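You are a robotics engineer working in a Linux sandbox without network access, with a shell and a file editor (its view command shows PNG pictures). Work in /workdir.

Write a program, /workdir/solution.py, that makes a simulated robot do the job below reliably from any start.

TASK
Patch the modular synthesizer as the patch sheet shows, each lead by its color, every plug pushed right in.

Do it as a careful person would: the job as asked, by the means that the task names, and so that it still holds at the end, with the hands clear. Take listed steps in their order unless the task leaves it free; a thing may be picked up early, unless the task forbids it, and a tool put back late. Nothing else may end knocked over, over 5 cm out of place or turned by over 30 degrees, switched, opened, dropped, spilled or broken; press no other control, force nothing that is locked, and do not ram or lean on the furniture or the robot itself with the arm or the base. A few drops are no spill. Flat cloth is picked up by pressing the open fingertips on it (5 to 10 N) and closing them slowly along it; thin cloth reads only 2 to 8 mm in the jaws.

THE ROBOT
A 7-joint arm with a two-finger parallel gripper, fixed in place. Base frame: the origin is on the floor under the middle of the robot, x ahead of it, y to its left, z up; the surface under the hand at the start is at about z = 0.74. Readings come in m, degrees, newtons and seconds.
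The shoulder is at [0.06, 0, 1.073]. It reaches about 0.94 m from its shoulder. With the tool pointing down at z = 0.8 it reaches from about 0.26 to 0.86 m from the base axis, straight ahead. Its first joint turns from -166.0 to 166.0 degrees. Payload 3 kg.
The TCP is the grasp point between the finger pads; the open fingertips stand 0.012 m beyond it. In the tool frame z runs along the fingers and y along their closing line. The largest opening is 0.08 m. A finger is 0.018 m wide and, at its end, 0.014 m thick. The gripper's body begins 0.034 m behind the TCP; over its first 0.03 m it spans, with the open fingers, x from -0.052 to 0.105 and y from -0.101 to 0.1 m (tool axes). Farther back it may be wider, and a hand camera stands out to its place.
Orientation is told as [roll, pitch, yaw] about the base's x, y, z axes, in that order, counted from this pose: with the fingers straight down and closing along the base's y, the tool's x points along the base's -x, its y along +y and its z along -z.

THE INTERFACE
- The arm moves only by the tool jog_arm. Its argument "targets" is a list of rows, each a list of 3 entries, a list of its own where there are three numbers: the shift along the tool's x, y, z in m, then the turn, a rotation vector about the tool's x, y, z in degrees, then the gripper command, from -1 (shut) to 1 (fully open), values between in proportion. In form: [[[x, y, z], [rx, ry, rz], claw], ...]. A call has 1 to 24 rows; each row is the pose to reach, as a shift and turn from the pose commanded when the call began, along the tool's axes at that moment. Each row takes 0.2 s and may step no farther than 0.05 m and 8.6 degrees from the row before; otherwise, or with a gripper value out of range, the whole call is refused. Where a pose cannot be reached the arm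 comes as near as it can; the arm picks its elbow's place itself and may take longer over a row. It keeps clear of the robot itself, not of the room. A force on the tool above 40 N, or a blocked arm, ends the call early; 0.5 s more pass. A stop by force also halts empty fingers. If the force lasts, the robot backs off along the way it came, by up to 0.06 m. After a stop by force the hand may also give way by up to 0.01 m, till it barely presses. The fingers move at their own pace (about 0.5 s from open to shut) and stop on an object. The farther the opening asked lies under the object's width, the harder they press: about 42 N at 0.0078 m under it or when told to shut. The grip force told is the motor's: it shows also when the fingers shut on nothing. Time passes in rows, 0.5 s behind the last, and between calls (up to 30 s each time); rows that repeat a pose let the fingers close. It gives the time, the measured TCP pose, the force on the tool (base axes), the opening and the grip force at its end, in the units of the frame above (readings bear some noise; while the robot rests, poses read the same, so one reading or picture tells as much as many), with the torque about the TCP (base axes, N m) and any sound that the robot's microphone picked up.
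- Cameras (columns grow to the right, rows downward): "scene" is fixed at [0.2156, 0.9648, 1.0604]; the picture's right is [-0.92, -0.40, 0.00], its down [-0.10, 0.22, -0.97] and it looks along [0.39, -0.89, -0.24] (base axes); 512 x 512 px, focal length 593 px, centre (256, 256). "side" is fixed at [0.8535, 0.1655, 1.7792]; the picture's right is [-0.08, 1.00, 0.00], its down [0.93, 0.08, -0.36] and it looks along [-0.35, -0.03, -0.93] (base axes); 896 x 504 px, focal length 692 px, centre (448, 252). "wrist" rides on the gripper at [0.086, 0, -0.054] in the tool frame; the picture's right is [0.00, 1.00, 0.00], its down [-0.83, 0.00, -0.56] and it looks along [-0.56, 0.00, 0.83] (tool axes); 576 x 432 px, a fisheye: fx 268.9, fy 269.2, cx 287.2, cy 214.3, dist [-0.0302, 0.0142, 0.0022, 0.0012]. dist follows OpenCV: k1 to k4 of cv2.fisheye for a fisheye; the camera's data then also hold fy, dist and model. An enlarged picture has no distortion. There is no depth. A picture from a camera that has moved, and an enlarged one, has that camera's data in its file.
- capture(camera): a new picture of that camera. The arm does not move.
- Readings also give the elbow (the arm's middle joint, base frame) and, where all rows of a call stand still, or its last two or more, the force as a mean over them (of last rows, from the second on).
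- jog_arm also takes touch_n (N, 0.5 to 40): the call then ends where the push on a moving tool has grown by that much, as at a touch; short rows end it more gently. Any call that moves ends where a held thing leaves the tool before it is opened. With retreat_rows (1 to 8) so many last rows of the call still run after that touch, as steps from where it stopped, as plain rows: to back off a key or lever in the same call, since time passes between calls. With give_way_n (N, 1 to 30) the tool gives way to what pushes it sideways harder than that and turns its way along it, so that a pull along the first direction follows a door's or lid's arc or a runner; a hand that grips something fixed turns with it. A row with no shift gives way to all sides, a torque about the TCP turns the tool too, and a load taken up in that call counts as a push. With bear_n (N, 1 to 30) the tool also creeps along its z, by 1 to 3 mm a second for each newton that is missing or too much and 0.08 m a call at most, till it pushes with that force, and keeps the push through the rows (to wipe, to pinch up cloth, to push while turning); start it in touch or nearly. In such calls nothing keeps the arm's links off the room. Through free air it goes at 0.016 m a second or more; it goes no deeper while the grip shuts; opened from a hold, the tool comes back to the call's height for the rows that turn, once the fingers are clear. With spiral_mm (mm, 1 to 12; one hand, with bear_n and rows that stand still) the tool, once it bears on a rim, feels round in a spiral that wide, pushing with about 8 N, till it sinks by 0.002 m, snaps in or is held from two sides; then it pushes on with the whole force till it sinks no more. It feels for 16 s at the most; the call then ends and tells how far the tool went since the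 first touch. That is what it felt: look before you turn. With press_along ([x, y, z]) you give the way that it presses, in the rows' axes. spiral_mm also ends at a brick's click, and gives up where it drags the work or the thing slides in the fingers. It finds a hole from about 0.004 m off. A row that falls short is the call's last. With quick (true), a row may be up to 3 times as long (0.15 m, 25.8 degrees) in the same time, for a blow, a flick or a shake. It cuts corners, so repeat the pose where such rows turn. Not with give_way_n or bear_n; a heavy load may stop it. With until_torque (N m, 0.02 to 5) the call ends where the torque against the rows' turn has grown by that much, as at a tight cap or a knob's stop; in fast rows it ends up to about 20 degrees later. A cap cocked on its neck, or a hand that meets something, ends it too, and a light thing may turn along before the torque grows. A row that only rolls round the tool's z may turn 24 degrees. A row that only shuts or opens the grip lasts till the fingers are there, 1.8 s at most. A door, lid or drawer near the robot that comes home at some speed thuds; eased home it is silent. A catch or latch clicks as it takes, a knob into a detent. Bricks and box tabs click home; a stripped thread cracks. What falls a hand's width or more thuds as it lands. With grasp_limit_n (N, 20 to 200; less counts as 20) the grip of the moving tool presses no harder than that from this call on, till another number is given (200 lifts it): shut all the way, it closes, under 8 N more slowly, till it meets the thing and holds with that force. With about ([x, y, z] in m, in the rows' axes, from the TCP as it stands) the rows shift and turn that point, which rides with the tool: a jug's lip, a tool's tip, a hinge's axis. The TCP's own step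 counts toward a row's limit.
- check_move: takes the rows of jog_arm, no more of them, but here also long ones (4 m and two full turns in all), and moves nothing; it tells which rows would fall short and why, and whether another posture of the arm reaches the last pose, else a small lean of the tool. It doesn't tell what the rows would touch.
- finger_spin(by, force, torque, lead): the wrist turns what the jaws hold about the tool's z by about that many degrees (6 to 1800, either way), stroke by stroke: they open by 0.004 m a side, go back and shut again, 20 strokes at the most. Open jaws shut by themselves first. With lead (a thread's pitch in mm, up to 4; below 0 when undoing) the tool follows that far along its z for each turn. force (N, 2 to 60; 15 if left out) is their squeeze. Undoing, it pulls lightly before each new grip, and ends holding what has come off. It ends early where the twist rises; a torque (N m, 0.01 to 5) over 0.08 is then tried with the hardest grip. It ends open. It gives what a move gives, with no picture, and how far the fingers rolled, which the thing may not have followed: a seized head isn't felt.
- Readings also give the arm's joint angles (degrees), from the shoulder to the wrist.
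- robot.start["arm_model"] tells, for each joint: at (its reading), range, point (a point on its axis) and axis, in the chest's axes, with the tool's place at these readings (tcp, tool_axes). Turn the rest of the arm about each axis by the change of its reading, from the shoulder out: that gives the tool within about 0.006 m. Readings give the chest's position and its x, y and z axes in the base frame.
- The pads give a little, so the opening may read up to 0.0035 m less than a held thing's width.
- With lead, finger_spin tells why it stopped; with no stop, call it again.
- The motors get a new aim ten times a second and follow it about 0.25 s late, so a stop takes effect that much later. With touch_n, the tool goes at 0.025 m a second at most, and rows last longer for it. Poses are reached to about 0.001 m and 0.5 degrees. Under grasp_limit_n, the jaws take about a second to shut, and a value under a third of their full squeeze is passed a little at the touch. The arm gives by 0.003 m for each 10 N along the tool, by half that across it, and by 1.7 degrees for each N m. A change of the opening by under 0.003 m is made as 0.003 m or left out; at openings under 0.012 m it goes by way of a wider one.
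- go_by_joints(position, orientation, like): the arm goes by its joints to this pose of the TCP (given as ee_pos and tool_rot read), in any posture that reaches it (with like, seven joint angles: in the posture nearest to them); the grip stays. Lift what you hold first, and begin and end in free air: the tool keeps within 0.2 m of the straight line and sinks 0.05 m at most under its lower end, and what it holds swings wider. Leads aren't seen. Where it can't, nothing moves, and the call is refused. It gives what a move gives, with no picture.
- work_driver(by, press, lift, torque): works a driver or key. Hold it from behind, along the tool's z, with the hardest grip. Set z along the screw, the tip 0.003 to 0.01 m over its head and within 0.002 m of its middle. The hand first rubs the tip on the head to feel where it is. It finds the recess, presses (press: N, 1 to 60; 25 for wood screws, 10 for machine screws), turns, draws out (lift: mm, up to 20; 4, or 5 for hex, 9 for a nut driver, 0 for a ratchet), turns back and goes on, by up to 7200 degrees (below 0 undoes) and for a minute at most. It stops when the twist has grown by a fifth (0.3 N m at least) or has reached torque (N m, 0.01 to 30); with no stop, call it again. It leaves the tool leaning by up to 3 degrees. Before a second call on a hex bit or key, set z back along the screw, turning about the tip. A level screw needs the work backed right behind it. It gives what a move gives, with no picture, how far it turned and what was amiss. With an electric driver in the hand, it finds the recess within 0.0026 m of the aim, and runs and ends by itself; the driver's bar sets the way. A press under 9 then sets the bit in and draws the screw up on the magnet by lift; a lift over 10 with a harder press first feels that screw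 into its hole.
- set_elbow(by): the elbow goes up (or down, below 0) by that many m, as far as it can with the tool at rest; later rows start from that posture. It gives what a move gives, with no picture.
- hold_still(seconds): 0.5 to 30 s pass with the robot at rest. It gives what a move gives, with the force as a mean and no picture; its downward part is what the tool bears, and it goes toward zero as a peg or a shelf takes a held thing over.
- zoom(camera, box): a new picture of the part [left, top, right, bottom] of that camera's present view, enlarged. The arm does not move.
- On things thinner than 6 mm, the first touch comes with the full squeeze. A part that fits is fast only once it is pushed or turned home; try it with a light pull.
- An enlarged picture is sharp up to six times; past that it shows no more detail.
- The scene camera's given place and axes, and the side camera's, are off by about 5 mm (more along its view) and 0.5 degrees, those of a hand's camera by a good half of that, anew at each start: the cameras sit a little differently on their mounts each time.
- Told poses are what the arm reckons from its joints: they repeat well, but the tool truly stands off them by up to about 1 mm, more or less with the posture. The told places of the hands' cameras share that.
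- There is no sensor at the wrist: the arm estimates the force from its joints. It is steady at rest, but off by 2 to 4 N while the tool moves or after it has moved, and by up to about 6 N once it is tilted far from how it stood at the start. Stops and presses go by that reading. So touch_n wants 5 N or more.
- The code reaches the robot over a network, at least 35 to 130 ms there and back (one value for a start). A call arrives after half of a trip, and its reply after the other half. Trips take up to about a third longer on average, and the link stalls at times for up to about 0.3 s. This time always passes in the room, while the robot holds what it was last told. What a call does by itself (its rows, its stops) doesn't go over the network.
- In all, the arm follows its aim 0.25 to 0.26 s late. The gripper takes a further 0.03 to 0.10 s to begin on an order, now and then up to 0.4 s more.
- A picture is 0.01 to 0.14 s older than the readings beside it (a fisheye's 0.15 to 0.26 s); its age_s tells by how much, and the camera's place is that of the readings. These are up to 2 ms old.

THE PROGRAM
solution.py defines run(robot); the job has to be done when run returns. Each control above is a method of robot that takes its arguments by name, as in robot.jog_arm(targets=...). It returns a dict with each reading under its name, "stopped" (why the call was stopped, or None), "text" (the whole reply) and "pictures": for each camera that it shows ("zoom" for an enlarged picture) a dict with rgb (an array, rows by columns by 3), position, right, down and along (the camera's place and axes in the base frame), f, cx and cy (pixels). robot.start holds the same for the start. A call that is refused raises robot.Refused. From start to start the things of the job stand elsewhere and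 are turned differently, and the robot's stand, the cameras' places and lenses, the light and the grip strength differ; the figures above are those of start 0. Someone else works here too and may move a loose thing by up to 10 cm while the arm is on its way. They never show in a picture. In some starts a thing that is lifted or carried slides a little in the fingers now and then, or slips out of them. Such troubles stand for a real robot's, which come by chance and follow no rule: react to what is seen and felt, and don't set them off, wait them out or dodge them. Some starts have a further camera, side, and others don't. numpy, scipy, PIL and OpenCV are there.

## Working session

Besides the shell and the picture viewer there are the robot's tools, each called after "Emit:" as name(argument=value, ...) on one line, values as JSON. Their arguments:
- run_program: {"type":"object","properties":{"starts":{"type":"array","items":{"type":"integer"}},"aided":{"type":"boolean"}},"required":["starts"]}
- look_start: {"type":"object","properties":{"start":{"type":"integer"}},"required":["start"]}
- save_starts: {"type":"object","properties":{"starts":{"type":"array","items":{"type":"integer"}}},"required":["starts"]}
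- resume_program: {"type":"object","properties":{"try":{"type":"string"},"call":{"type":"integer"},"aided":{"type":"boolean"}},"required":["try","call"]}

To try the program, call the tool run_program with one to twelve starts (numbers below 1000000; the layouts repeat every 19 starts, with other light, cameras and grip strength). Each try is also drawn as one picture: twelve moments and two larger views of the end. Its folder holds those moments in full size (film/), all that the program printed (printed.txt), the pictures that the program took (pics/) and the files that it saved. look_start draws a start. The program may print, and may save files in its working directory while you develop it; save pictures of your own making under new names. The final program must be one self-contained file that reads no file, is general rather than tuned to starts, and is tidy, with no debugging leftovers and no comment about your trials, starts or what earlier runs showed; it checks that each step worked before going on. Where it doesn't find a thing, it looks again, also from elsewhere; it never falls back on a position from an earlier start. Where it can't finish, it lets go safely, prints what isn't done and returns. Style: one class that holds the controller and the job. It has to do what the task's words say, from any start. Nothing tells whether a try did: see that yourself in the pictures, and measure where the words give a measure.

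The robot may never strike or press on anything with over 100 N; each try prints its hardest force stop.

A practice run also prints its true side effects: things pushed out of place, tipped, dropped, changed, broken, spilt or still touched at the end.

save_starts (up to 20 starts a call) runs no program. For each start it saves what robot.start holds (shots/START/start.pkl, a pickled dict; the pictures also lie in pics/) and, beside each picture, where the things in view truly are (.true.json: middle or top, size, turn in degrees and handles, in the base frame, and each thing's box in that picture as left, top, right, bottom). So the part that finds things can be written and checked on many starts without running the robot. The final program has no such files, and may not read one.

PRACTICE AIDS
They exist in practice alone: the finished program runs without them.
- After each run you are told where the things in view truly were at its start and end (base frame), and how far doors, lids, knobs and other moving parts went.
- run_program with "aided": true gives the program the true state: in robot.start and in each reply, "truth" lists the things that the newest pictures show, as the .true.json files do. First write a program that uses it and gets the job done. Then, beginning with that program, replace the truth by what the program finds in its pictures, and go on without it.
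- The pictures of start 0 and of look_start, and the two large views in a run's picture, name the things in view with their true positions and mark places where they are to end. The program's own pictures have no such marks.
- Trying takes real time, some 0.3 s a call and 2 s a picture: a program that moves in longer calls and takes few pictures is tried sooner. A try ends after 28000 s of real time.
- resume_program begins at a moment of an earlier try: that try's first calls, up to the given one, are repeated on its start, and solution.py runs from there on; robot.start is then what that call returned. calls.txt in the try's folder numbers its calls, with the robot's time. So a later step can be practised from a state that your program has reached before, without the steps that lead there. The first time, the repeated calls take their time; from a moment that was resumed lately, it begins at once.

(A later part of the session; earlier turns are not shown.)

```bash
cd /workdir; cat src/p2_cam.py src/p3_synth.py
```

```text
    # ------------------------------------------------------------------ pictures

    def camera_frame(self, picture, mount=None):
        """The wrist camera's place and axes for a picture, corrected for the error of its mount."""
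        mount = self.mount if mount is None else mount
        axes = np.array([picture["right"], picture["down"], picture["along"]]).T
        return picture["position"] + axes @ mount[:3], axes @ Rotation.from_rotvec(mount[3:]).as_matrix()

    def project(self, picture, points, mount=None):
        place, axes = self.camera_frame(picture, mount)
        x, y, z = np.moveaxis((points - place) @ axes, -1, 0)
        if picture.get("model") == "fisheye":
            radius = np.maximum(np.hypot(x, y), 1e-9)
            angle = np.minimum(np.arctan2(radius, z), 1.6)
            scale = angle * np.polyval([*picture["dist"][::-1], 1], angle ** 2) / radius
        else:
            scale = 1 / np.maximum(z, 1e-3)
        return np.stack([picture["cx"] + picture["f"] * x * scale,
                         picture["cy"] + picture.get("fy", picture["f"]) * y * scale], -1)

    def in_view(self, picture, points, border=0):
        """Which points lie inside a picture and short of the gripper's body."""
        place, axes = self.camera_frame(picture)
        ray = self.unit((points - place) @ axes)
        pixels = self.project(picture, points)
        size = np.array(picture["rgb"].shape[1::-1])
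        return (((pixels >= border) & (pixels < size - 1 - border)).all(-1)
                & (ray[..., 2] > 0.5) & (ray[..., 1] < 0.55 * ray[..., 2]))

    def rectify(self, picture, points):
        """The colours that a picture shows at a grid of points."""
        pixels = self.project(picture, points).astype(np.float32)
        return cv2.remap(picture["rgb"], pixels[..., 0], pixels[..., 1], cv2.INTER_LINEAR,
                         borderMode=cv2.BORDER_REPLICATE)

    @staticmethod
    def brightness(rgb):
        return cv2.cvtColor(rgb, cv2.COLOR_RGB2GRAY).astype(np.float32)

    def tint(self, rgb, colour, least=0.22):
        """How strongly each pixel has a lead's colour, and which pixels clearly have it."""
        balanced = cv2.GaussianBlur((rgb / self.white).astype(np.float32), (0, 0), 0.8)
        red, green, blue = np.moveaxis(balanced, -1, 0)
        chroma = (red - (green + blue) / 2 + 0.866j * (green - blue)) * np.exp(-1j * np.radians(self.HUES[colour]))
        clear = (np.abs(np.angle(chroma)) < 0.22) & (chroma.real > least * balanced.max(-1) + 4)
        return chroma.real.astype(np.float32), clear

    def colour_mask(self, rgb, colour, blur=4, least=0.22):
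        """The pixels of that colour, cut off where it has faded to half."""
        strength, clear = self.tint(rgb, colour, least)
        nearby = ndimage.maximum_filter(strength * clear, 2 * blur + 1)
        mask = ndimage.binary_dilation(clear) & (strength > 0.5 * nearby)
        return mask | ndimage.binary_erosion(clear, iterations=blur)

    def settle(self):
        self.state = self.robot.hold_still(seconds=0.6)

    def capture(self):
        return self.robot.capture(camera="wrist")["pictures"]["wrist"]

    def zoom(self, points):
        """An enlarged wrist picture of those points."""
        position, axes = self.pose
        told = self.robot.start
        start = Rotation.from_euler("xyz", told["tool_rot"], degrees=True).as_matrix() @ self.TOOL_DOWN
        pixels = self.project(self.lens, (points - position) @ axes @ start.T + told["ee_pos"])
        size = np.array(self.lens["rgb"].shape[1::-1])
        half = np.clip(np.ptp(pixels, axis=0).max() / 2, 48, 200)
        middle = np.clip((pixels.min(0) + pixels.max(0)) / 2, half, size - half)
        box = np.r_[middle - half, middle + half].round().astype(int)
        return self.robot.zoom(camera="wrist", box=box.tolist())["pictures"]["zoom"]

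    def look_at(self, target, distance, heading, pitch):
        """Aims the wrist camera at a point, as nearly from that side as the arm can."""
        for turn, lean, farther in ((0, 0, 0), (0, -0.25, 0), (0, 0.25, 0), (0.4, 0, 0), (-0.4, 0, 0),
                                    (0, -0.25, 0.08), (0, 0.25, 0.08), (0, -0.5, 0.08), (0, 0.5, 0.08)):
            axes = self.attitude(heading + turn, pitch + lean)
            camera = np.array([0.086, 0, -0.054]) + (distance + farther) * np.array([-0.56, 0, 0.83])
            pose = (target - axes @ camera, axes)
            course, room = self.plan([pose]) if self.hand_clearance(*pose, loops=True) > 0.04 else (None, 0)
            if room > 0.08:
                with contextlib.suppress(self.Trouble):
                    self.travel(pose, course[0])
                    return self.settle()
        raise self.Trouble("no place to look from")

    # ------------------------------------------------------------------ the synthesizer

    def stripes(self, u, v):
        """The panel's pattern of light and dark modules, and where it holds."""
        light = ((np.abs(u) < 0.064) & (np.abs(v) < 0.19) & (np.round(v / self.MODULE_WIDTH) % 2 == 0)
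                 & (np.hypot(u - 0.037, v % (self.MODULE_WIDTH / 2) - 0.019) > 0.011))
        return light.astype(np.float32), (np.abs(u) < 0.07) & (np.abs(v) < 0.204)

    def guess_case(self, picture):
        """The panel frame that best fits the pattern of modules in a wide picture."""
        cell = 0.007
        x, y = np.meshgrid(np.arange(-0.6, 1.2, cell), np.arange(-1.1, 1.1, cell), indexing="ij")
        points = np.stack([x, y, np.full_like(x, self.TABLE_Z + self.CASE_HEIGHT)], -1)
        seen = self.in_view(picture, points)
        shade = np.log(self.brightness(self.rectify(picture, points)) + 8)
        shade = cv2.GaussianBlur(np.where(seen, shade - np.median(shade[seen]), 0).astype(np.float32), (0, 0), 0.7)
        dx, dy = np.mgrid[-31:32, -31:32] * cell
        bearing, radius = np.arctan2(y, x), np.hypot(x, y)
        best = (-1, None)
        for heading in np.radians(np.arange(-180, 180, 5)):
            c, s = np.cos(heading), np.sin(heading)
            light, inside = self.stripes(dx * c + dy * s, dy * c - dx * s)
            pattern = np.where(inside, light - light[inside].mean(), 0).astype(np.float32)
            window, count = inside.astype(np.float32), inside.sum()
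            spread = cv2.filter2D(shade * shade, -1, window) - cv2.filter2D(shade, -1, window) ** 2 / count
            score = cv2.filter2D(shade, -1, pattern / np.linalg.norm(pattern)) / np.sqrt(spread + 0.05 * count)
            score *= (np.cos(bearing - heading) > 0.1) & (radius > 0.3) & (radius < 1.0)
            at = np.unravel_index(score.argmax(), score.shape)
            if score[at] > best[0]:
                best = (score[at], np.r_[points[at], heading])
        return best

    def sight_jacks(self, picture, reach, among=None):
        """The free jacks that a picture shows near their expected places, with their (u, v) in it."""
        cell, half = 0.0003, 24
        radius = np.hypot(*np.mgrid[-half:half + 1, -half:half + 1]) * cell
        span = half + int(reach / cell)
        du, dv = np.mgrid[-span:span + 1, -span:span + 1] * cell
        found = {}
        for name in among or [name for name in self.JACKS if name not in self.seated]:
            u, v = self.JACKS[name]
            if not self.in_view(picture, self.from_panel(u, v), 20):
                continue
            ground = 135 if round(v / self.MODULE_WIDTH) % 2 == 0 else 30
            pattern = np.select([radius < 0.0024, radius < 0.0053], [25, 85], ground).astype(np.float32)
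            patch = self.brightness(self.rectify(picture, self.from_panel(u + du, v + dv)))
            score = cv2.matchTemplate(patch, cv2.GaussianBlur(pattern, (0, 0), 1.5), cv2.TM_CCOEFF_NORMED)
            i, j = np.unravel_index(score.argmax(), score.shape)
            if score[i, j] > 0.72 and 0 < min(i, j) and max(i, j) < len(score) - 1:
                peaks = [(a - c) / (2 * (a - 2 * b + c)) for a, b, c in (score[i - 1:i + 2, j], score[i, j - 1:j + 2])]
                found[name] = (u, v) + (np.array([i, j]) + peaks + half - span) * cell
        return found

    def fit_panel(self, views, with_mount=False):
        """Fits the panel frame, and the camera's mount, to sighted jacks; tells how many agree."""
        views = [(picture, np.array([self.JACKS[name] for name in found]),
                  self.project(picture, self.from_panel(*np.transpose(list(found.values())))))
                 for picture, found in views if found]
        if sum(len(spots) for _, spots, _ in views) < 3:
            return 0
        first = np.r_[self.case, self.mount]
        spread = np.array([0.05, 0.05, 0.0, 0.2] + [0.004] * 6)
        free = 10 if with_mount else 4

        def unpack(change):
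            return np.split(first + np.r_[change, np.zeros(10 - free)] * spread, [4])

        def misses(change):
            case, mount = unpack(change)
            gaps = []
            for picture, spots, pixels in views:
                jacks = self.from_panel(*spots.T, case=case)
                size = np.linalg.norm(jacks - picture["position"], axis=1, keepdims=True) / picture["f"]
                gaps.append((self.project(picture, jacks, mount) - pixels) * size)
            return np.concatenate(gaps)

        change = np.zeros(free)
        for scale in (10, 2):
            change = least_squares(lambda c: np.r_[misses(c).ravel() / 0.0003, c], change,
                                   loss="cauchy", f_scale=scale).x
        agree = int((np.linalg.norm(misses(change), axis=1) < 0.002).sum())
        if agree >= 3:
            self.case, self.mount = unpack(change)
        return agree

    def confirm_case(self, picture):
        """Refines the panel frame on the jacks in a picture; tells whether enough of them agree."""
        before = self.case
        for reach in (0.016, 0.004):
            agree = self.fit_panel([(picture, self.sight_jacks(picture, reach))])
        free = [spot for name, spot in self.JACKS.items() if name not in self.seated]
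        if agree < max(3, 0.4 * self.in_view(picture, self.from_panel(*np.transpose(free)), 20).sum()):
            self.case = before
            return False
        return True

    def find_case(self):
        """Finds the synthesizer, looking round the table until its jacks confirm it."""
        bearing = np.arctan2(*self.pose[0][1::-1])
        for turn in (None, 0.0, -0.6, 0.6, -1.2, 1.2):
            if turn is not None:
                self.case = None
                self.look_at(0.62 * self.level(bearing + turn) + self.TABLE_Z * self.UP, 0.55, bearing + turn, 0)
            picture = self.capture()
            score, guess = self.guess_case(picture)
            if score < 0.35:
                continue
            self.case = guess
            self.look_at(self.from_panel(0, 0), 0.33, guess[3], 0.1)
            picture = self.capture()
            self.case = self.guess_case(picture)[1]
            if self.confirm_case(picture):
                return
        raise self.Trouble("the synthesizer was not found")

    def check_case(self):
        """Makes sure that the synthesizer stands where it did, or finds it again."""
        self.set_opening(0.08)
        self.look_at(self.from_panel(0, 0), 0.3, self.case[3], 0.15)
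        picture = self.capture()
        errors = [np.linalg.norm(spot - self.JACKS[name]) for name, spot in self.sight_jacks(picture, 0.004).items()]
        if sum(error < 0.0015 for error in errors) < max(2, 0.6 * len(errors)) and not self.confirm_case(picture):
            self.find_case()

    def calibrate(self):
        """Measures the camera's mount and the panel frame from several sides."""
        views, wide = [], []
        for v, distance, turn, pitch in ((0.0, 0.30, 0.0, 0.3), (0.08, 0.22, 0.7, 0.2),
                                         (-0.08, 0.22, -0.7, 0.2), (0.0, 0.3, 0.0, -0.25)):
            self.look_at(self.from_panel(-0.03, v), distance, self.case[3] + turn, pitch)
            wide.append(self.capture())
            for side in (-0.09, 0.09):
                picture = self.zoom(self.from_panel(-0.02, side + np.array([-0.1, 0.1])))
                views.append((picture, self.sight_jacks(picture, 0.008)))
        if self.fit_panel(views, with_mount=True) < 20:
            raise self.Trouble("the camera could not be calibrated on the jacks")
        self.study_table(wide)

    def study_table(self, pictures):
        """Takes the white balance from the table top and finds its front edge."""
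        cell = 0.002
        u, v = np.meshgrid(np.arange(-0.55, -0.085, cell), np.arange(-0.4, 0.4, cell), indexing="ij")
        points = self.from_panel(u, v, -self.CASE_HEIGHT)
        tops = [self.rectify(picture, points) for picture in pictures]
        self.white = np.median(np.array(tops)[:, (u > -0.15) & (np.abs(v) < 0.2)], axis=(0, 1))
        self.white /= self.white.mean()
        steps = []
        for picture, top in zip(pictures, tops):
            step = np.abs(ndimage.gaussian_filter(np.log(self.brightness(top) + 8), (1, 3), order=(1, 0)))
            steps.append(np.where(self.in_view(picture, points, 3), np.minimum(step, 0.02), np.nan))
        steps = np.sort(steps, axis=0)
        step = np.where(np.isnan(steps[1]), 0, steps[0])    # only lines at table height agree between views
        slopes, offsets = np.arange(-0.7, 0.7, 0.01), np.arange(-0.45, -0.14, cell)
        rows = (offsets[:, None, None] + slopes[:, None] * v[0, ::4] - u[0, 0]) / cell
        columns = np.broadcast_to(np.arange(0, v.shape[1], 4), rows.shape)
        score = ndimage.map_coordinates(step, [rows, columns], order=1).mean(-1)
        i, j = np.unravel_index(score.argmax(), score.shape)
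        normal = self.unit(np.array([-1, slopes[j], 0])) @ self.panel_axes()
        self.edge = (normal, normal @ self.from_panel(offsets[i], 0))

    def from_edge(self, points):
        """How far points lie inside the table's front edge."""
        return self.edge[1] - points @ self.edge[0]

    # ------------------------------------------------------------------ the patch sheet

    def sheet_frame(self, u, v, h, turn):
        back, left = self.level(self.case[3] + turn), self.level(self.case[3] + turn + np.pi / 2)
        up = back * np.sin(self.SHEET_LEAN) + self.UP * np.cos(self.SHEET_LEAN)
        return self.from_panel(u, v, h), np.array([up, left, np.cross(up, left)])

    def sheet_view(self, picture, frame, grid):
        """The colours at a grid of panel places (u, v) in the diagram."""
        return self.rectify(picture, frame[0] + self.DIAGRAM_SCALE * np.stack(grid, -1) @ frame[1][:2])

    def find_sheet(self, picture):
        """The frame of the diagram: the one in which it shows the panel's two dark modules."""
        def pattern(u, v):
            dark = (np.abs(u) < 0.064) & (np.abs(np.abs(v) - self.MODULE_WIDTH) < self.MODULE_WIDTH / 2)
            dots = np.min([np.hypot(u - a, v - b) for a, b in self.JACKS.values()], axis=0) < 0.006
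            return cv2.GaussianBlur(np.where(dots, 0.5, 1 - dark).astype(np.float32), (0, 0), 0.7)

        def match(place, grid, model):
            seen = self.brightness(self.sheet_view(picture, self.sheet_frame(*place), grid))
            return cv2.matchTemplate(seen, model, cv2.TM_CCOEFF_NORMED)

        cell, tries = 0.004, []
        model, wide = pattern(*np.mgrid[-19:20, -40:41] * cell), np.mgrid[-25:26, -105:106] * cell
        for u in np.arange(0.15, 0.45, 0.03):
            for turn in np.arange(-0.6, 0.61, 0.15):
                _, score, _, (j, i) = cv2.minMaxLoc(match((u, 0, self.DIAGRAM_HEIGHT, turn), wide, model))
                origin, axes = self.sheet_frame(u, 0, self.DIAGRAM_HEIGHT, turn)
                middle = origin + self.DIAGRAM_SCALE * cell * np.array([i - 6, j - 65]) @ axes[:2]
                tries.append((score, *self.to_panel(middle), turn))
        grid = np.mgrid[-38:36, -92:93] * cell / 2
        model, simplex = pattern(*grid), np.r_[np.zeros((1, 4)), np.diag([0.01, 0.005, 0.005, 0.08])]
        fits = [minimize(lambda place: -float(match(place, grid, model)[0, 0]), first, method="Nelder-Mead",
                         options={"initial_simplex": first + simplex, "xatol": 3e-4})
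                for _, *first in sorted(tries)[-3:]]
        best = min(fits, key=lambda fit: fit.fun)
        return self.sheet_frame(*best.x) if best.fun < -0.7 else None

    def read_diagram(self, picture, frame):
        """For each colour, the jacks that carry a dot of it."""
        du, dv = np.mgrid[-14:15, -14:15] * 0.001
        patch = {}
        for name, (u, v) in self.JACKS.items():
            seen = self.sheet_view(picture, frame, (u + du, v + dv))
            for colour in self.HUES:
                if ndimage.distance_transform_edt(self.tint(seen, colour)[1])[7:-7, 7:-7].max() > 4.2:
                    patch.setdefault(colour, []).append(name)
        return patch

    def read_sheet(self):
        """The patch as {colour: two jacks}, once two looks at the sheet agree on it."""
        readings = []
        for v, distance, pitch in ((0.03, 0.52, -0.45), (None, 0.42, -0.4), (-0.15, 0.55, -0.4),
                                   (0.2, 0.55, -0.4), (None, 0.5, -0.2), (None, 0.6, -0.3)):
            known = v is None and self.sheet is not None
            middle = self.sheet[0] if known else self.from_panel(0.26, v or 0, self.DIAGRAM_HEIGHT)
            try:
                self.look_at(middle - 0.04 * self.UP, distance, self.case[3], pitch)
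            except self.Trouble:
                continue
            picture = self.zoom(middle + np.outer((-1, 1), self.panel_axes()[1]) * (0.24 if known else 0.36))
            frame = self.find_sheet(picture)
            if frame is None:
                continue
            self.sheet = frame
            patch = self.read_diagram(picture, frame)
            if patch and all(len(jacks) == 2 for jacks in patch.values()):
                if patch in readings:
                    return patch
                readings.append(patch)
        raise self.Trouble("the patch sheet could not be read")
```

```bash
cd /workdir; cat src/p4_plug.py src/p5_hand.py
```

```text
    # ------------------------------------------------------------------ seeing plugs

    def outline(self, front, axis, eye):
        """Points on the outline of a plug's coloured body as it is seen from the eye."""
        sight = eye - front
        toward = self.unit(sight - (sight @ axis) * axis)
        side = np.cross(axis, toward)
        along, radius = self.PROFILE.T[..., None]
        lean = radius / (sight @ toward)
        middle = front + along * axis + radius * lean * toward
        angle = np.radians([20, 35, 50, 62, 118, 130, 145, 160])[:, None]
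        rim = front + 0.005 * (np.cos(angle) * side + np.sin(angle) * toward * np.sign(sight @ axis))
        return np.r_[middle + radius * side, middle - radius * side, rim]

    def outside(self, picture, colour, points):
        """How far points are seen outside the patches of a colour, and the size of a pixel there."""
        if colour not in picture:
            mask = self.colour_mask(picture["rgb"], colour)
            depth = ndimage.distance_transform_edt(~mask) - ndimage.distance_transform_edt(mask)
            picture[colour] = cv2.GaussianBlur((depth - 0.5 * np.sign(depth)).astype(np.float32), (0, 0), 1)
        size = (points - picture["position"]) @ picture["along"] / picture["f"]
        pixels = np.moveaxis(self.project(picture, points), -1, 0)[::-1]
        return ndimage.map_coordinates(picture[colour], pixels, order=1, mode="nearest") * size, size

    def fit_plug(self, pictures, colour, guess, spread, side=None):
        """Fits a plug's pose to its outlines; also tells the share of the outline that agrees.

        spread is how far the guess may be off: along the axis, sideways, in the third direction,
        and in angle toward these two.
        """
        front, axis = guess
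        side = self.unit(np.cross(self.UP, axis) if side is None else side - (side @ axis) * axis)
        frame = np.array([axis, side, np.cross(axis, side)])
        eyes = [self.camera_frame(picture)[0] for picture in pictures]

        def pose(change):
            change = change[:5] * spread
            turned = self.unit(axis + change[3:] @ frame[1:])
            return front + change[:3] @ frame + self.HOLD * (axis - turned), turned

        def misses(change):
            gaps = [self.outside(picture, colour, self.outline(*pose(change), eye))
                    for picture, eye in zip(pictures, eyes)]
            return np.concatenate([gap - 0.5 * change[5] * size for gap, size in gaps])

        def costs(change, scale):
            gaps = misses(change)
            return np.r_[np.sign(gaps) * np.sqrt(np.log1p((gaps / scale) ** 2)) / 0.7, change]

        grain = 0.00005 + 0.7 * max(self.outside(picture, colour, front[None])[1][0] for picture in pictures)
        change = np.zeros(6)
        for scale in (0.002, 0.0007, 1.5 * grain):
            change = least_squares(costs, change, args=(scale,), method="lm", diff_step=1e-4, max_nfev=200).x
        return pose(change), float(np.mean(np.abs(misses(change)) < min(0.0002 + 2 * grain, 0.0008)))

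    def top_view(self, picture, middle, half, cell=0.001):
        """A grid of points at the height of lying plugs, their colours, and which of them are in view."""
        x, y = np.mgrid[-half:half:cell, -half:half:cell]
        points = np.stack([middle[0] + x, middle[1] + y, np.full_like(x, self.TABLE_Z + self.BARREL)], -1)
        return points, self.rectify(picture, points), self.in_view(picture, points, 2)

    def at_height(self, picture, points, z):
        """Where the lines of sight to points pass that height."""
        eye = self.camera_frame(picture)[0]
        return eye + (points - eye) * (eye[2] - z) / (eye[2] - points[..., 2:])

    @staticmethod
    def long_axis(points):
        """The middle of a cloud of points and the direction in which it is longest."""
        return points.mean(0), np.linalg.svd(points - points.mean(0), full_matrices=False)[2][0]

    def seated_plugs(self, colour):
        """Points along the seated plugs of a colour."""
        return [self.from_panel(*self.JACKS[jack], h) for jack, held in self.seated.items() if held == colour
                for h in (0.005, 0.015, 0.025)]

    def plug_spots(self, picture, colour, middle):
        """The middles of the thick patches of a colour that may be loose plugs."""
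        points, rgb, seen = self.top_view(picture, middle, 0.3)
        depth = ndimage.distance_transform_edt(self.colour_mask(rgb, colour, 2) & seen)
        labels, _ = ndimage.label(depth > 3.7)
        spots = []
        for label, window in enumerate(ndimage.find_objects(labels), 1):
            inside = labels[window] == label
            core = points[window][inside]
            if not (15 < len(core) < 1500 and 4.5 < depth[window][inside].max() < 14):
                continue
            centre = core.mean(0)
            u, v, _ = self.to_panel(centre)
            if self.from_edge(centre) > -0.03 and u < 0.22 and abs(v) < 0.65 and not any(
                    np.linalg.norm(self.at_height(picture, centre, plug[2]) - plug) < 0.009
                    for plug in self.seated_plugs(colour)):
                spots.append(centre)
        return spots

    def zoom_plug(self, centre):
        return self.zoom(centre + 0.04 * np.r_[np.eye(3), -np.eye(3)])

    def fit_either_way(self, pictures, colour, centre, axis):
        fits = [self.fit_plug(pictures, colour, (centre - 0.013 * way, way), (0.005, 0.005, 0.005, 0.4, 0.4))
                for way in (axis, -axis)]
        return max(fits, key=lambda fit: fit[1])

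    def measure_plug(self, picture, colour, centre):
        """The plug that a thick patch shows, however it lies, found by looking from two more sides."""
        aim = self.at_height(picture, centre, self.TABLE_Z + 0.025)
        pictures = [picture]
        for turn in (0.7, -0.7):
            self.look_at(aim, 0.24, self.case[3] + turn, 0.05)
            pictures.append(self.zoom(aim + 0.05 * np.r_[np.eye(3), -np.eye(3)]))
        x, y, z = np.mgrid[-0.021:0.021:0.0015, -0.021:0.021:0.0015, 0.002:0.1:0.0015]
        points = self.at_height(picture, centre, self.TABLE_Z + z[..., None]) + np.stack([x, y, 0 * z], -1)
        gaps = np.sort([self.outside(view, colour, points)[0] for view in pictures], axis=0)
        loose = np.min([np.linalg.norm(points - p, axis=-1) for p in self.seated_plugs(colour)] or [1], 0) > 0.012
        fits = [(None, 0.0)]
        for gap in gaps[-1], gaps[-2]:      # one of the views may be hidden
            labels, count = ndimage.label((gap < -0.0037) & loose)
            for label in range(1, count + 1):
                core = points[labels == label]
                views = [view for view in pictures if self.outside(view, colour, core)[0].mean() < -0.002]
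                if len(core) > 20 and len(views) > 1 and np.hypot(x, y)[labels == label].min() < 0.005:
                    fits.append(self.fit_either_way(views, colour, *self.long_axis(core)))
            plug, share = max(fits, key=lambda fit: fit[1])
            if share > 0.7:
                return plug
        return None

    def crowded(self, picture, plug):
        """Whether other plugs or cables take up the room for the fingers beside a plug."""
        front, axis = plug
        along, across = np.mgrid[-11:12, -27:28] * 0.001
        side = self.unit(np.cross(self.UP, axis))
        rgb = self.rectify(picture, front + (self.HOLD + along)[..., None] * axis + across[..., None] * side)
        taken = np.any([self.colour_mask(rgb, colour, 2) for colour in self.HUES], axis=0)
        return max(taken[across > 0.0095].mean(), taken[across < -0.0095].mean())

    def find_plugs(self, colour, count):
        """One or more loose plugs of a colour, and how crowded each is."""
        views = [(self.from_panel(u, v, -self.CASE_HEIGHT), pitch) for u, v, pitch in (
            (-0.12, 0, 0.2), (-0.05, -0.33, 0.3), (-0.05, 0.33, 0.3), (-0.08, -0.12, -0.1), (-0.08, 0.12, -0.1),
            (0.05, -0.45, 0.3), (0.05, 0.45, 0.3), (0.07, 0, 0.55))]
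        if colour in self.last_seen:
            views.insert(0, (self.last_seen[colour] + 0.02 * self.panel_axes()[0], 0.25))
        for place, pitch in views:
            plugs, crowding = [], []
            try:
                self.look_at(place, 0.32, self.case[3], pitch)
                wide = self.capture()
                spots = sorted(self.plug_spots(wide, colour, place), key=lambda spot: np.linalg.norm(spot - place))
                if spots and colour not in self.last_seen:
                    self.last_seen[colour] = spots[0]
                for spot, picture in [(spot, self.zoom_plug(spot)) for spot in spots[:count + 1]]:
                    plug = len(plugs) < count and self.measure_plug(picture, colour, spot)
                    if plug and all(np.linalg.norm(self.middle(plug) - self.middle(p)) > 0.01 for p in plugs):
                        plugs.append(plug)
                        crowding.append(self.crowded(picture, plug))
            except self.Trouble:
                pass
            if plugs:
                self.last_seen[colour] = np.mean([self.middle(plug) for plug in plugs], axis=0)
                self.overview = wide
                return plugs, crowding
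        raise self.Trouble("no loose plug was found")

    def trace_lead(self, colour):
        """A grid of points round a lead in the overview, and which of them each colour covers."""
        points, rgb, seen = self.top_view(self.overview, self.last_seen[colour], 0.25)
        seen &= self.case_distance(points) > 0
        seen &= self.case_distance(self.at_height(self.overview, points, self.case[2])) > 0
        masks = {}
        for each in self.HUES:
            labels, _ = ndimage.label(self.colour_mask(rgb, each, 2, 0.13) & seen, np.ones((3, 3)))
            masks[each] = (labels > 0) & (np.bincount(labels.ravel())[labels] > 60)
        return points, masks

    def caught_at(self, colour):
        """Where a lead goes under the case, and how much of it is there; None if it lies clear."""
        points, masks = self.trace_lead(colour)
        outlines, _ = cv2.findContours(masks[colour].astype(np.uint8), cv2.RETR_LIST, cv2.CHAIN_APPROX_NONE)
        hidden = self.LEAD - sum(cv2.arcLength(cv2.approxPolyDP(line, 2, True), True) for line in outlines) / 2000
        points = points[masks[colour]]
        tops = self.at_height(self.overview, points, self.case[2])
        touching = np.minimum(self.case_distance(points), self.case_distance(tops)) < 0.004
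        if touching.any() and (hidden > 0.06 or self.snags[colour]):
            return points[touching].mean(0), hidden
        return None

    def cable_piece(self, colour):
        """A bit of a lead's cable near a plug that has room beside it, posed like a plug; or None."""
        points, masks = self.trace_lead(colour)
        from_plug = ndimage.distance_transform_edt(ndimage.distance_transform_edt(masks[colour]) < 4)
        taken = ndimage.uniform_filter(np.any(list(masks.values()), axis=0).astype(float), 45)
        usable = masks[colour] & (from_plug > 30) & (self.case_distance(points) > 0.03) & (self.from_edge(points) > 0.01)
        if not usable.any():
            return None
        best = points[usable][np.argmin((taken + 0.0007 * np.abs(from_plug - 60))[usable])]
        middle, axis = self.long_axis(points[masks[colour] & (np.linalg.norm(points - best, axis=-1) < 0.01)])
        axis = axis if axis @ self.panel_axes()[0] > 0 else -axis
        return self.lying(middle, np.arctan2(axis[1], axis[0]))

    def stands_in(self, picture, colour, jack):
        """How far a plug of that colour stands proud of a jack, or None if none is seen in it."""
        spot = self.from_panel(*self.JACKS[jack])
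        side = np.cross(self.UP, spot - picture["position"])
        (front, _), share = self.fit_plug([picture], colour, (spot, self.UP), (0.004, 0.001, 0.0003, 0.01, 0.005), side)
        return front[2] - spot[2] if share > 0.5 else None

    # ------------------------------------------------------------------ taking and laying plugs

    def middle(self, plug):
        return plug[0] + self.HOLD * plug[1]

    def tail(self, plug):
        return plug[0] + self.TAIL * plug[1]

    def lying(self, middle, heading):
        """A plug that lies on the table with its tail toward the heading."""
        axis = self.level(heading)
        return np.r_[middle[:2], self.TABLE_Z + self.BARREL] - self.HOLD * axis, axis

    def grasp_pose(self, plug, lean, roll=0.0, flip=False):
        """The tool pose that takes a plug as low on the pads as a table under it would allow."""
        heading = np.arctan2(plug[1][1], plug[1][0])
        turn = (Rotation.from_rotvec(np.arcsin(plug[1][2]) * self.level(heading - np.pi / 2))
                * Rotation.from_rotvec(roll * self.level(heading))).as_matrix()
        heading += np.pi * flip
        height = 0.012 * np.cos(lean) + 0.009 * abs(np.sin(lean)) + 0.018 * min(abs(roll), 0.14) - 0.0048
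        offset = height * self.UP + 0.003 * np.sin(lean) * self.level(heading)
        return self.middle(plug) + turn @ offset, turn @ self.attitude(heading, lean)

    def grasps(self, plug):
        """Tool poses that take a plug, the surest first; the last ones close along a wall of the case."""
        for roll, lean, flip in itertools.product((0, 0.14, -0.14, 0.4, -0.4), (0, 0.35, -0.3, 0.7, 1.1), (0, 1)):
            yield self.grasp_pose(plug, lean, roll, flip)
        for out, quarter, pitch in itertools.product((0.0, 0.005), range(4), (0, 0.35, -0.3, 0.7)):
            heading = self.case[3] + quarter * np.pi / 2
            axes = self.attitude(heading, pitch)
            position = self.middle(plug) - 0.004 * axes[:, 2] + out * np.sign(pitch) * self.level(heading)
            position[2] = max(position[2], self.TABLE_Z + 0.0135 + 0.003 * abs(pitch))
            if abs(plug[1] @ axes[:, 1]) < 0.75:
                yield position, axes

    def release_pose(self, plug, grasp, spot):
        """The tool pose that lays a plug on a spot, as flat as the grasp allows."""
        x, _, z = plug[1] @ grasp[1]
        lean = np.arctan2(z * np.sign(x), abs(x))
        allowed = np.clip(lean, -0.31, 0.79)
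        return self.above(self.grasp_pose(spot, allowed, flip=x > 0), 0.028 * np.sin(abs(lean - allowed)))

    def above(self, pose, height):
        return pose[0] + height * self.UP, pose[1]

    def is_free(self, poses, margin=0.003):
        return min(self.hand_clearance(*pose) for pose in poses) > margin

    def in_steps(self, poses, step=0.11, turn=0.6):
        """The poses with others between them, near enough for nearly straight moves by joints."""
        return poses[:1] + [part for pair in zip(poses, poses[1:]) for part in self.between(*pair, step, turn)]

    def look_again(self, colour, plug, spread):
        """The plug's pose as the camera sees it now, or None if it is not near there."""
        picture = self.zoom(plug[0] + np.outer((-0.022, 0.048), plug[1]))
        seen, share = self.fit_plug([picture], colour, plug, spread)
        if share < 0.6 or np.linalg.norm(self.middle(seen) - self.middle(plug)) > 0.012:
            return None
        if abs(self.middle(seen)[2] - self.TABLE_Z - self.BARREL) < 0.002 and abs(seen[1][2]) < 0.07:
            return self.lying(self.middle(seen), np.arctan2(seen[1][1], seen[1][0]))
        return seen

    def aim(self, colour, plug, grasp, spread):
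        """The plug as it is seen now and the grasp moved along with it; None if it is not seen."""
        seen = self.look_again(colour, plug, spread)
        if not seen:
            return None
        turn = np.arctan2(np.cross(plug[1], seen[1])[2], plug[1][:2] @ seen[1][:2])
        turn = Rotation.from_rotvec(turn * self.UP).as_matrix()
        return seen, (self.middle(seen) + turn @ (grasp[0] - self.middle(plug)), turn @ grasp[1])

    def take(self, colour, plug, grasp, joints):
        """Goes over a plug, looks at it again and grips it; returns the plug as it lay.

        Without a colour it takes a bit of cable, and does not look.
        """
        self.set_opening(0.05)
        self.travel(self.above(grasp, self.OVER), joints)
        self.settle()
        aimed = colour and self.aim(colour, plug, grasp, (0.004, 0.004, 0.0003, 0.15, 0.01))
        if colour and not aimed and self.case_distance(self.middle(plug)) > 0.06:
            raise self.Trouble("the plug was no longer where it had been")
        plug, grasp = aimed or (plug, grasp)
        self.opening = self.GAP + 0.025 * abs(plug[1] @ grasp[1][:, 1])
        self.jog(*self.above(grasp, 0.025), rest=2)
        self.jog(*grasp, step=0.003, rest=2, touch_n=8)
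        if np.linalg.norm(self.pose[0] - grasp[0]) > 0.005:
            raise self.Trouble("something was under the fingers")
        plug, grasp = colour and self.aim(colour, plug, grasp, (0.004, 0.002, 0.0003, 0.1, 0.01)) or (plug, grasp)
        if np.linalg.norm(self.pose[0] - grasp[0]) > 0.002:
            self.jog(*grasp, step=0.003, rest=2, touch_n=8)
        self.set_opening(0.0)
        self.trail = [(self.pose, self.joints)]
        if not (0.008 if colour else 0.001) < self.state["opening"] < 0.018:
            raise self.Trouble("the fingers did not get it")
        return plug

    def lay_down(self, pose):
        """Lowers the held plug to a pose, or till it touches, and lets go."""
        self.jog(*self.above(pose, 0.018))
        self.jog(*self.above(pose, 0.001), step=0.003, touch_n=7)
        self.set_opening(self.GAP)
        self.trail = []
        self.jog(self.pose[0] + self.OVER * self.UP)

    def route(self, start, end):
        """The points of a way over the table that leads round the front corners of the case."""
        gaps = self.case_distance(np.linspace(start, end, 20))
        if gaps[0] < 0 or gaps.min() > min(0.05, gaps[0] - 0.002, gaps[-1] - 0.002):
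            return [start, end]
        v = max(self.to_panel(np.array([start, end]))[:, 1], key=abs)
        return [start, np.r_[self.from_panel(-0.13, np.sign(v) * 0.26)[:2], start[2]], end]

    def parking_spots(self, colour, near, *avoid):
        """Free places for a plug from which it can be taken for pushing in, the nearest first."""
        points, rgb, seen = self.top_view(self.overview, self.from_panel(-0.1, 0), 0.6, 0.002)
        taken = np.any([self.colour_mask(rgb, each, 1) for each in self.HUES if each != colour], axis=0)
        room = ndimage.distance_transform_edt(~(taken & seen & (self.case_distance(points) > 0.005))) * 0.002
        points, room = points[::3, ::3].reshape(-1, 3), room[::3, ::3].ravel()
        costs = (np.linalg.norm(points - near, axis=1) + 5 * np.maximum(0, 0.04 - room)
                 + 3 * np.maximum(0, 0.06 - self.from_edge(points))
                 + 5 * np.maximum(0, 0.125 - self.case_distance(points))
                 + sum(5 * np.maximum(0, 0.06 - np.linalg.norm(points - place, axis=1)) for place in avoid)
                 + 2 * np.maximum(0, self.to_panel(points)[:, 0] + 0.06)
                 + 3 * np.maximum(0, np.hypot(*points.T[:2]) - 0.68))
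        spots = []
        for point in points[np.argsort(costs)[:1500]]:
            if len(spots) < 5 and self.from_edge(point) > 0.015 and all(
                    np.linalg.norm(point - spot) > 0.04 for spot in spots):
                spots.append(point)
        return [self.lying(spot, self.case[3]) for spot in spots]

    def plan_shift(self, plug, spot, pull=None):
        """A grasp and a way that take a plug to a spot, first pulling it by a given shift; or None."""
        for grasp in self.grasps(plug):
            end = self.release_pose(plug, grasp, spot)
            if not self.is_free([grasp, end]):
                continue
            start = [self.above(grasp, 0.04)] if pull is None else self.in_steps(
                [self.above(grasp, 0.012), (grasp[0] + pull, grasp[1])], 0.06)
            way = self.route(start[-1][0], np.r_[end[0][:2], max(grasp[0][2], end[0][2]) + 0.04])
            poses = start + self.in_steps([(point, grasp[1]) for point in way[:-1]] + [(way[-1], end[1])])[1:]
            if self.is_free(poses):
                course, room = self.plan([self.above(grasp, self.OVER), grasp, *poses, end])
                if room > (0.1 if pull is None else 0.2):
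                    return grasp, course[0], poses, course[2:-1], end
        return None

    def shift(self, colour, plug, spots, pull=None, by_cable=False):
        """Carries a plug to the first of the spots to which there is a way; tells whether there was one."""
        way = next(filter(None, (self.plan_shift(plug, spot, pull) for spot in spots)), None)
        if way:
            grasp, joints, poses, course, end = way
            self.take(None if by_cable else colour, plug, grasp, joints)
            self.jog(self.pose[0] + (poses[0][0][2] - self.pose[0][2]) * self.UP)
            self.carry(poses[1:], course[1:], None if pull is None else 16)
            self.lay_down(end)
            self.last_seen[colour] = (self.middle(plug) + 2 * end[0]) / 3
        return bool(way)

    def move_case(self, side, way):
        """Lifts a front corner of the case by its cheek and sets it down a little to the left or right."""
        back, left, _ = self.panel_axes()
        grasp = (self.from_panel(-0.09, side * self.CHEEK, -0.016), self.attitude(self.case[3]))
        course, _ = self.plan([self.above(grasp, 0.08), grasp])
        if not course:
            raise self.Trouble("the corner of the case was out of reach")
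        self.set_opening(self.GAP)
        self.travel(self.above(grasp, 0.08), course[0])
        self.jog(*grasp, step=0.005, rest=2, touch_n=8)
        self.jog(grasp[0] + 0.02 * back, step=0.001, rest=2, touch_n=5)
        self.set_opening(0.0)
        if not 0.011 < self.state["opening"] < 0.017:
            raise self.Trouble("the fingers did not get the cheek of the case")
        position, axes = self.pose
        steps = ((0, 8), (0, 16), (8, 18), (17, 19), (25, 20), (34, 21), (42, 22), (42, 22), (42, 13), (40, 7))
        self.follow([(position + (way * aside * left + up * self.UP) / 1000, axes) for aside, up in steps])
        self.set_opening(self.GAP)
        self.jog(self.pose[0] - 0.01 * back)
        self.jog(self.pose[0] + 0.1 * self.UP)
```

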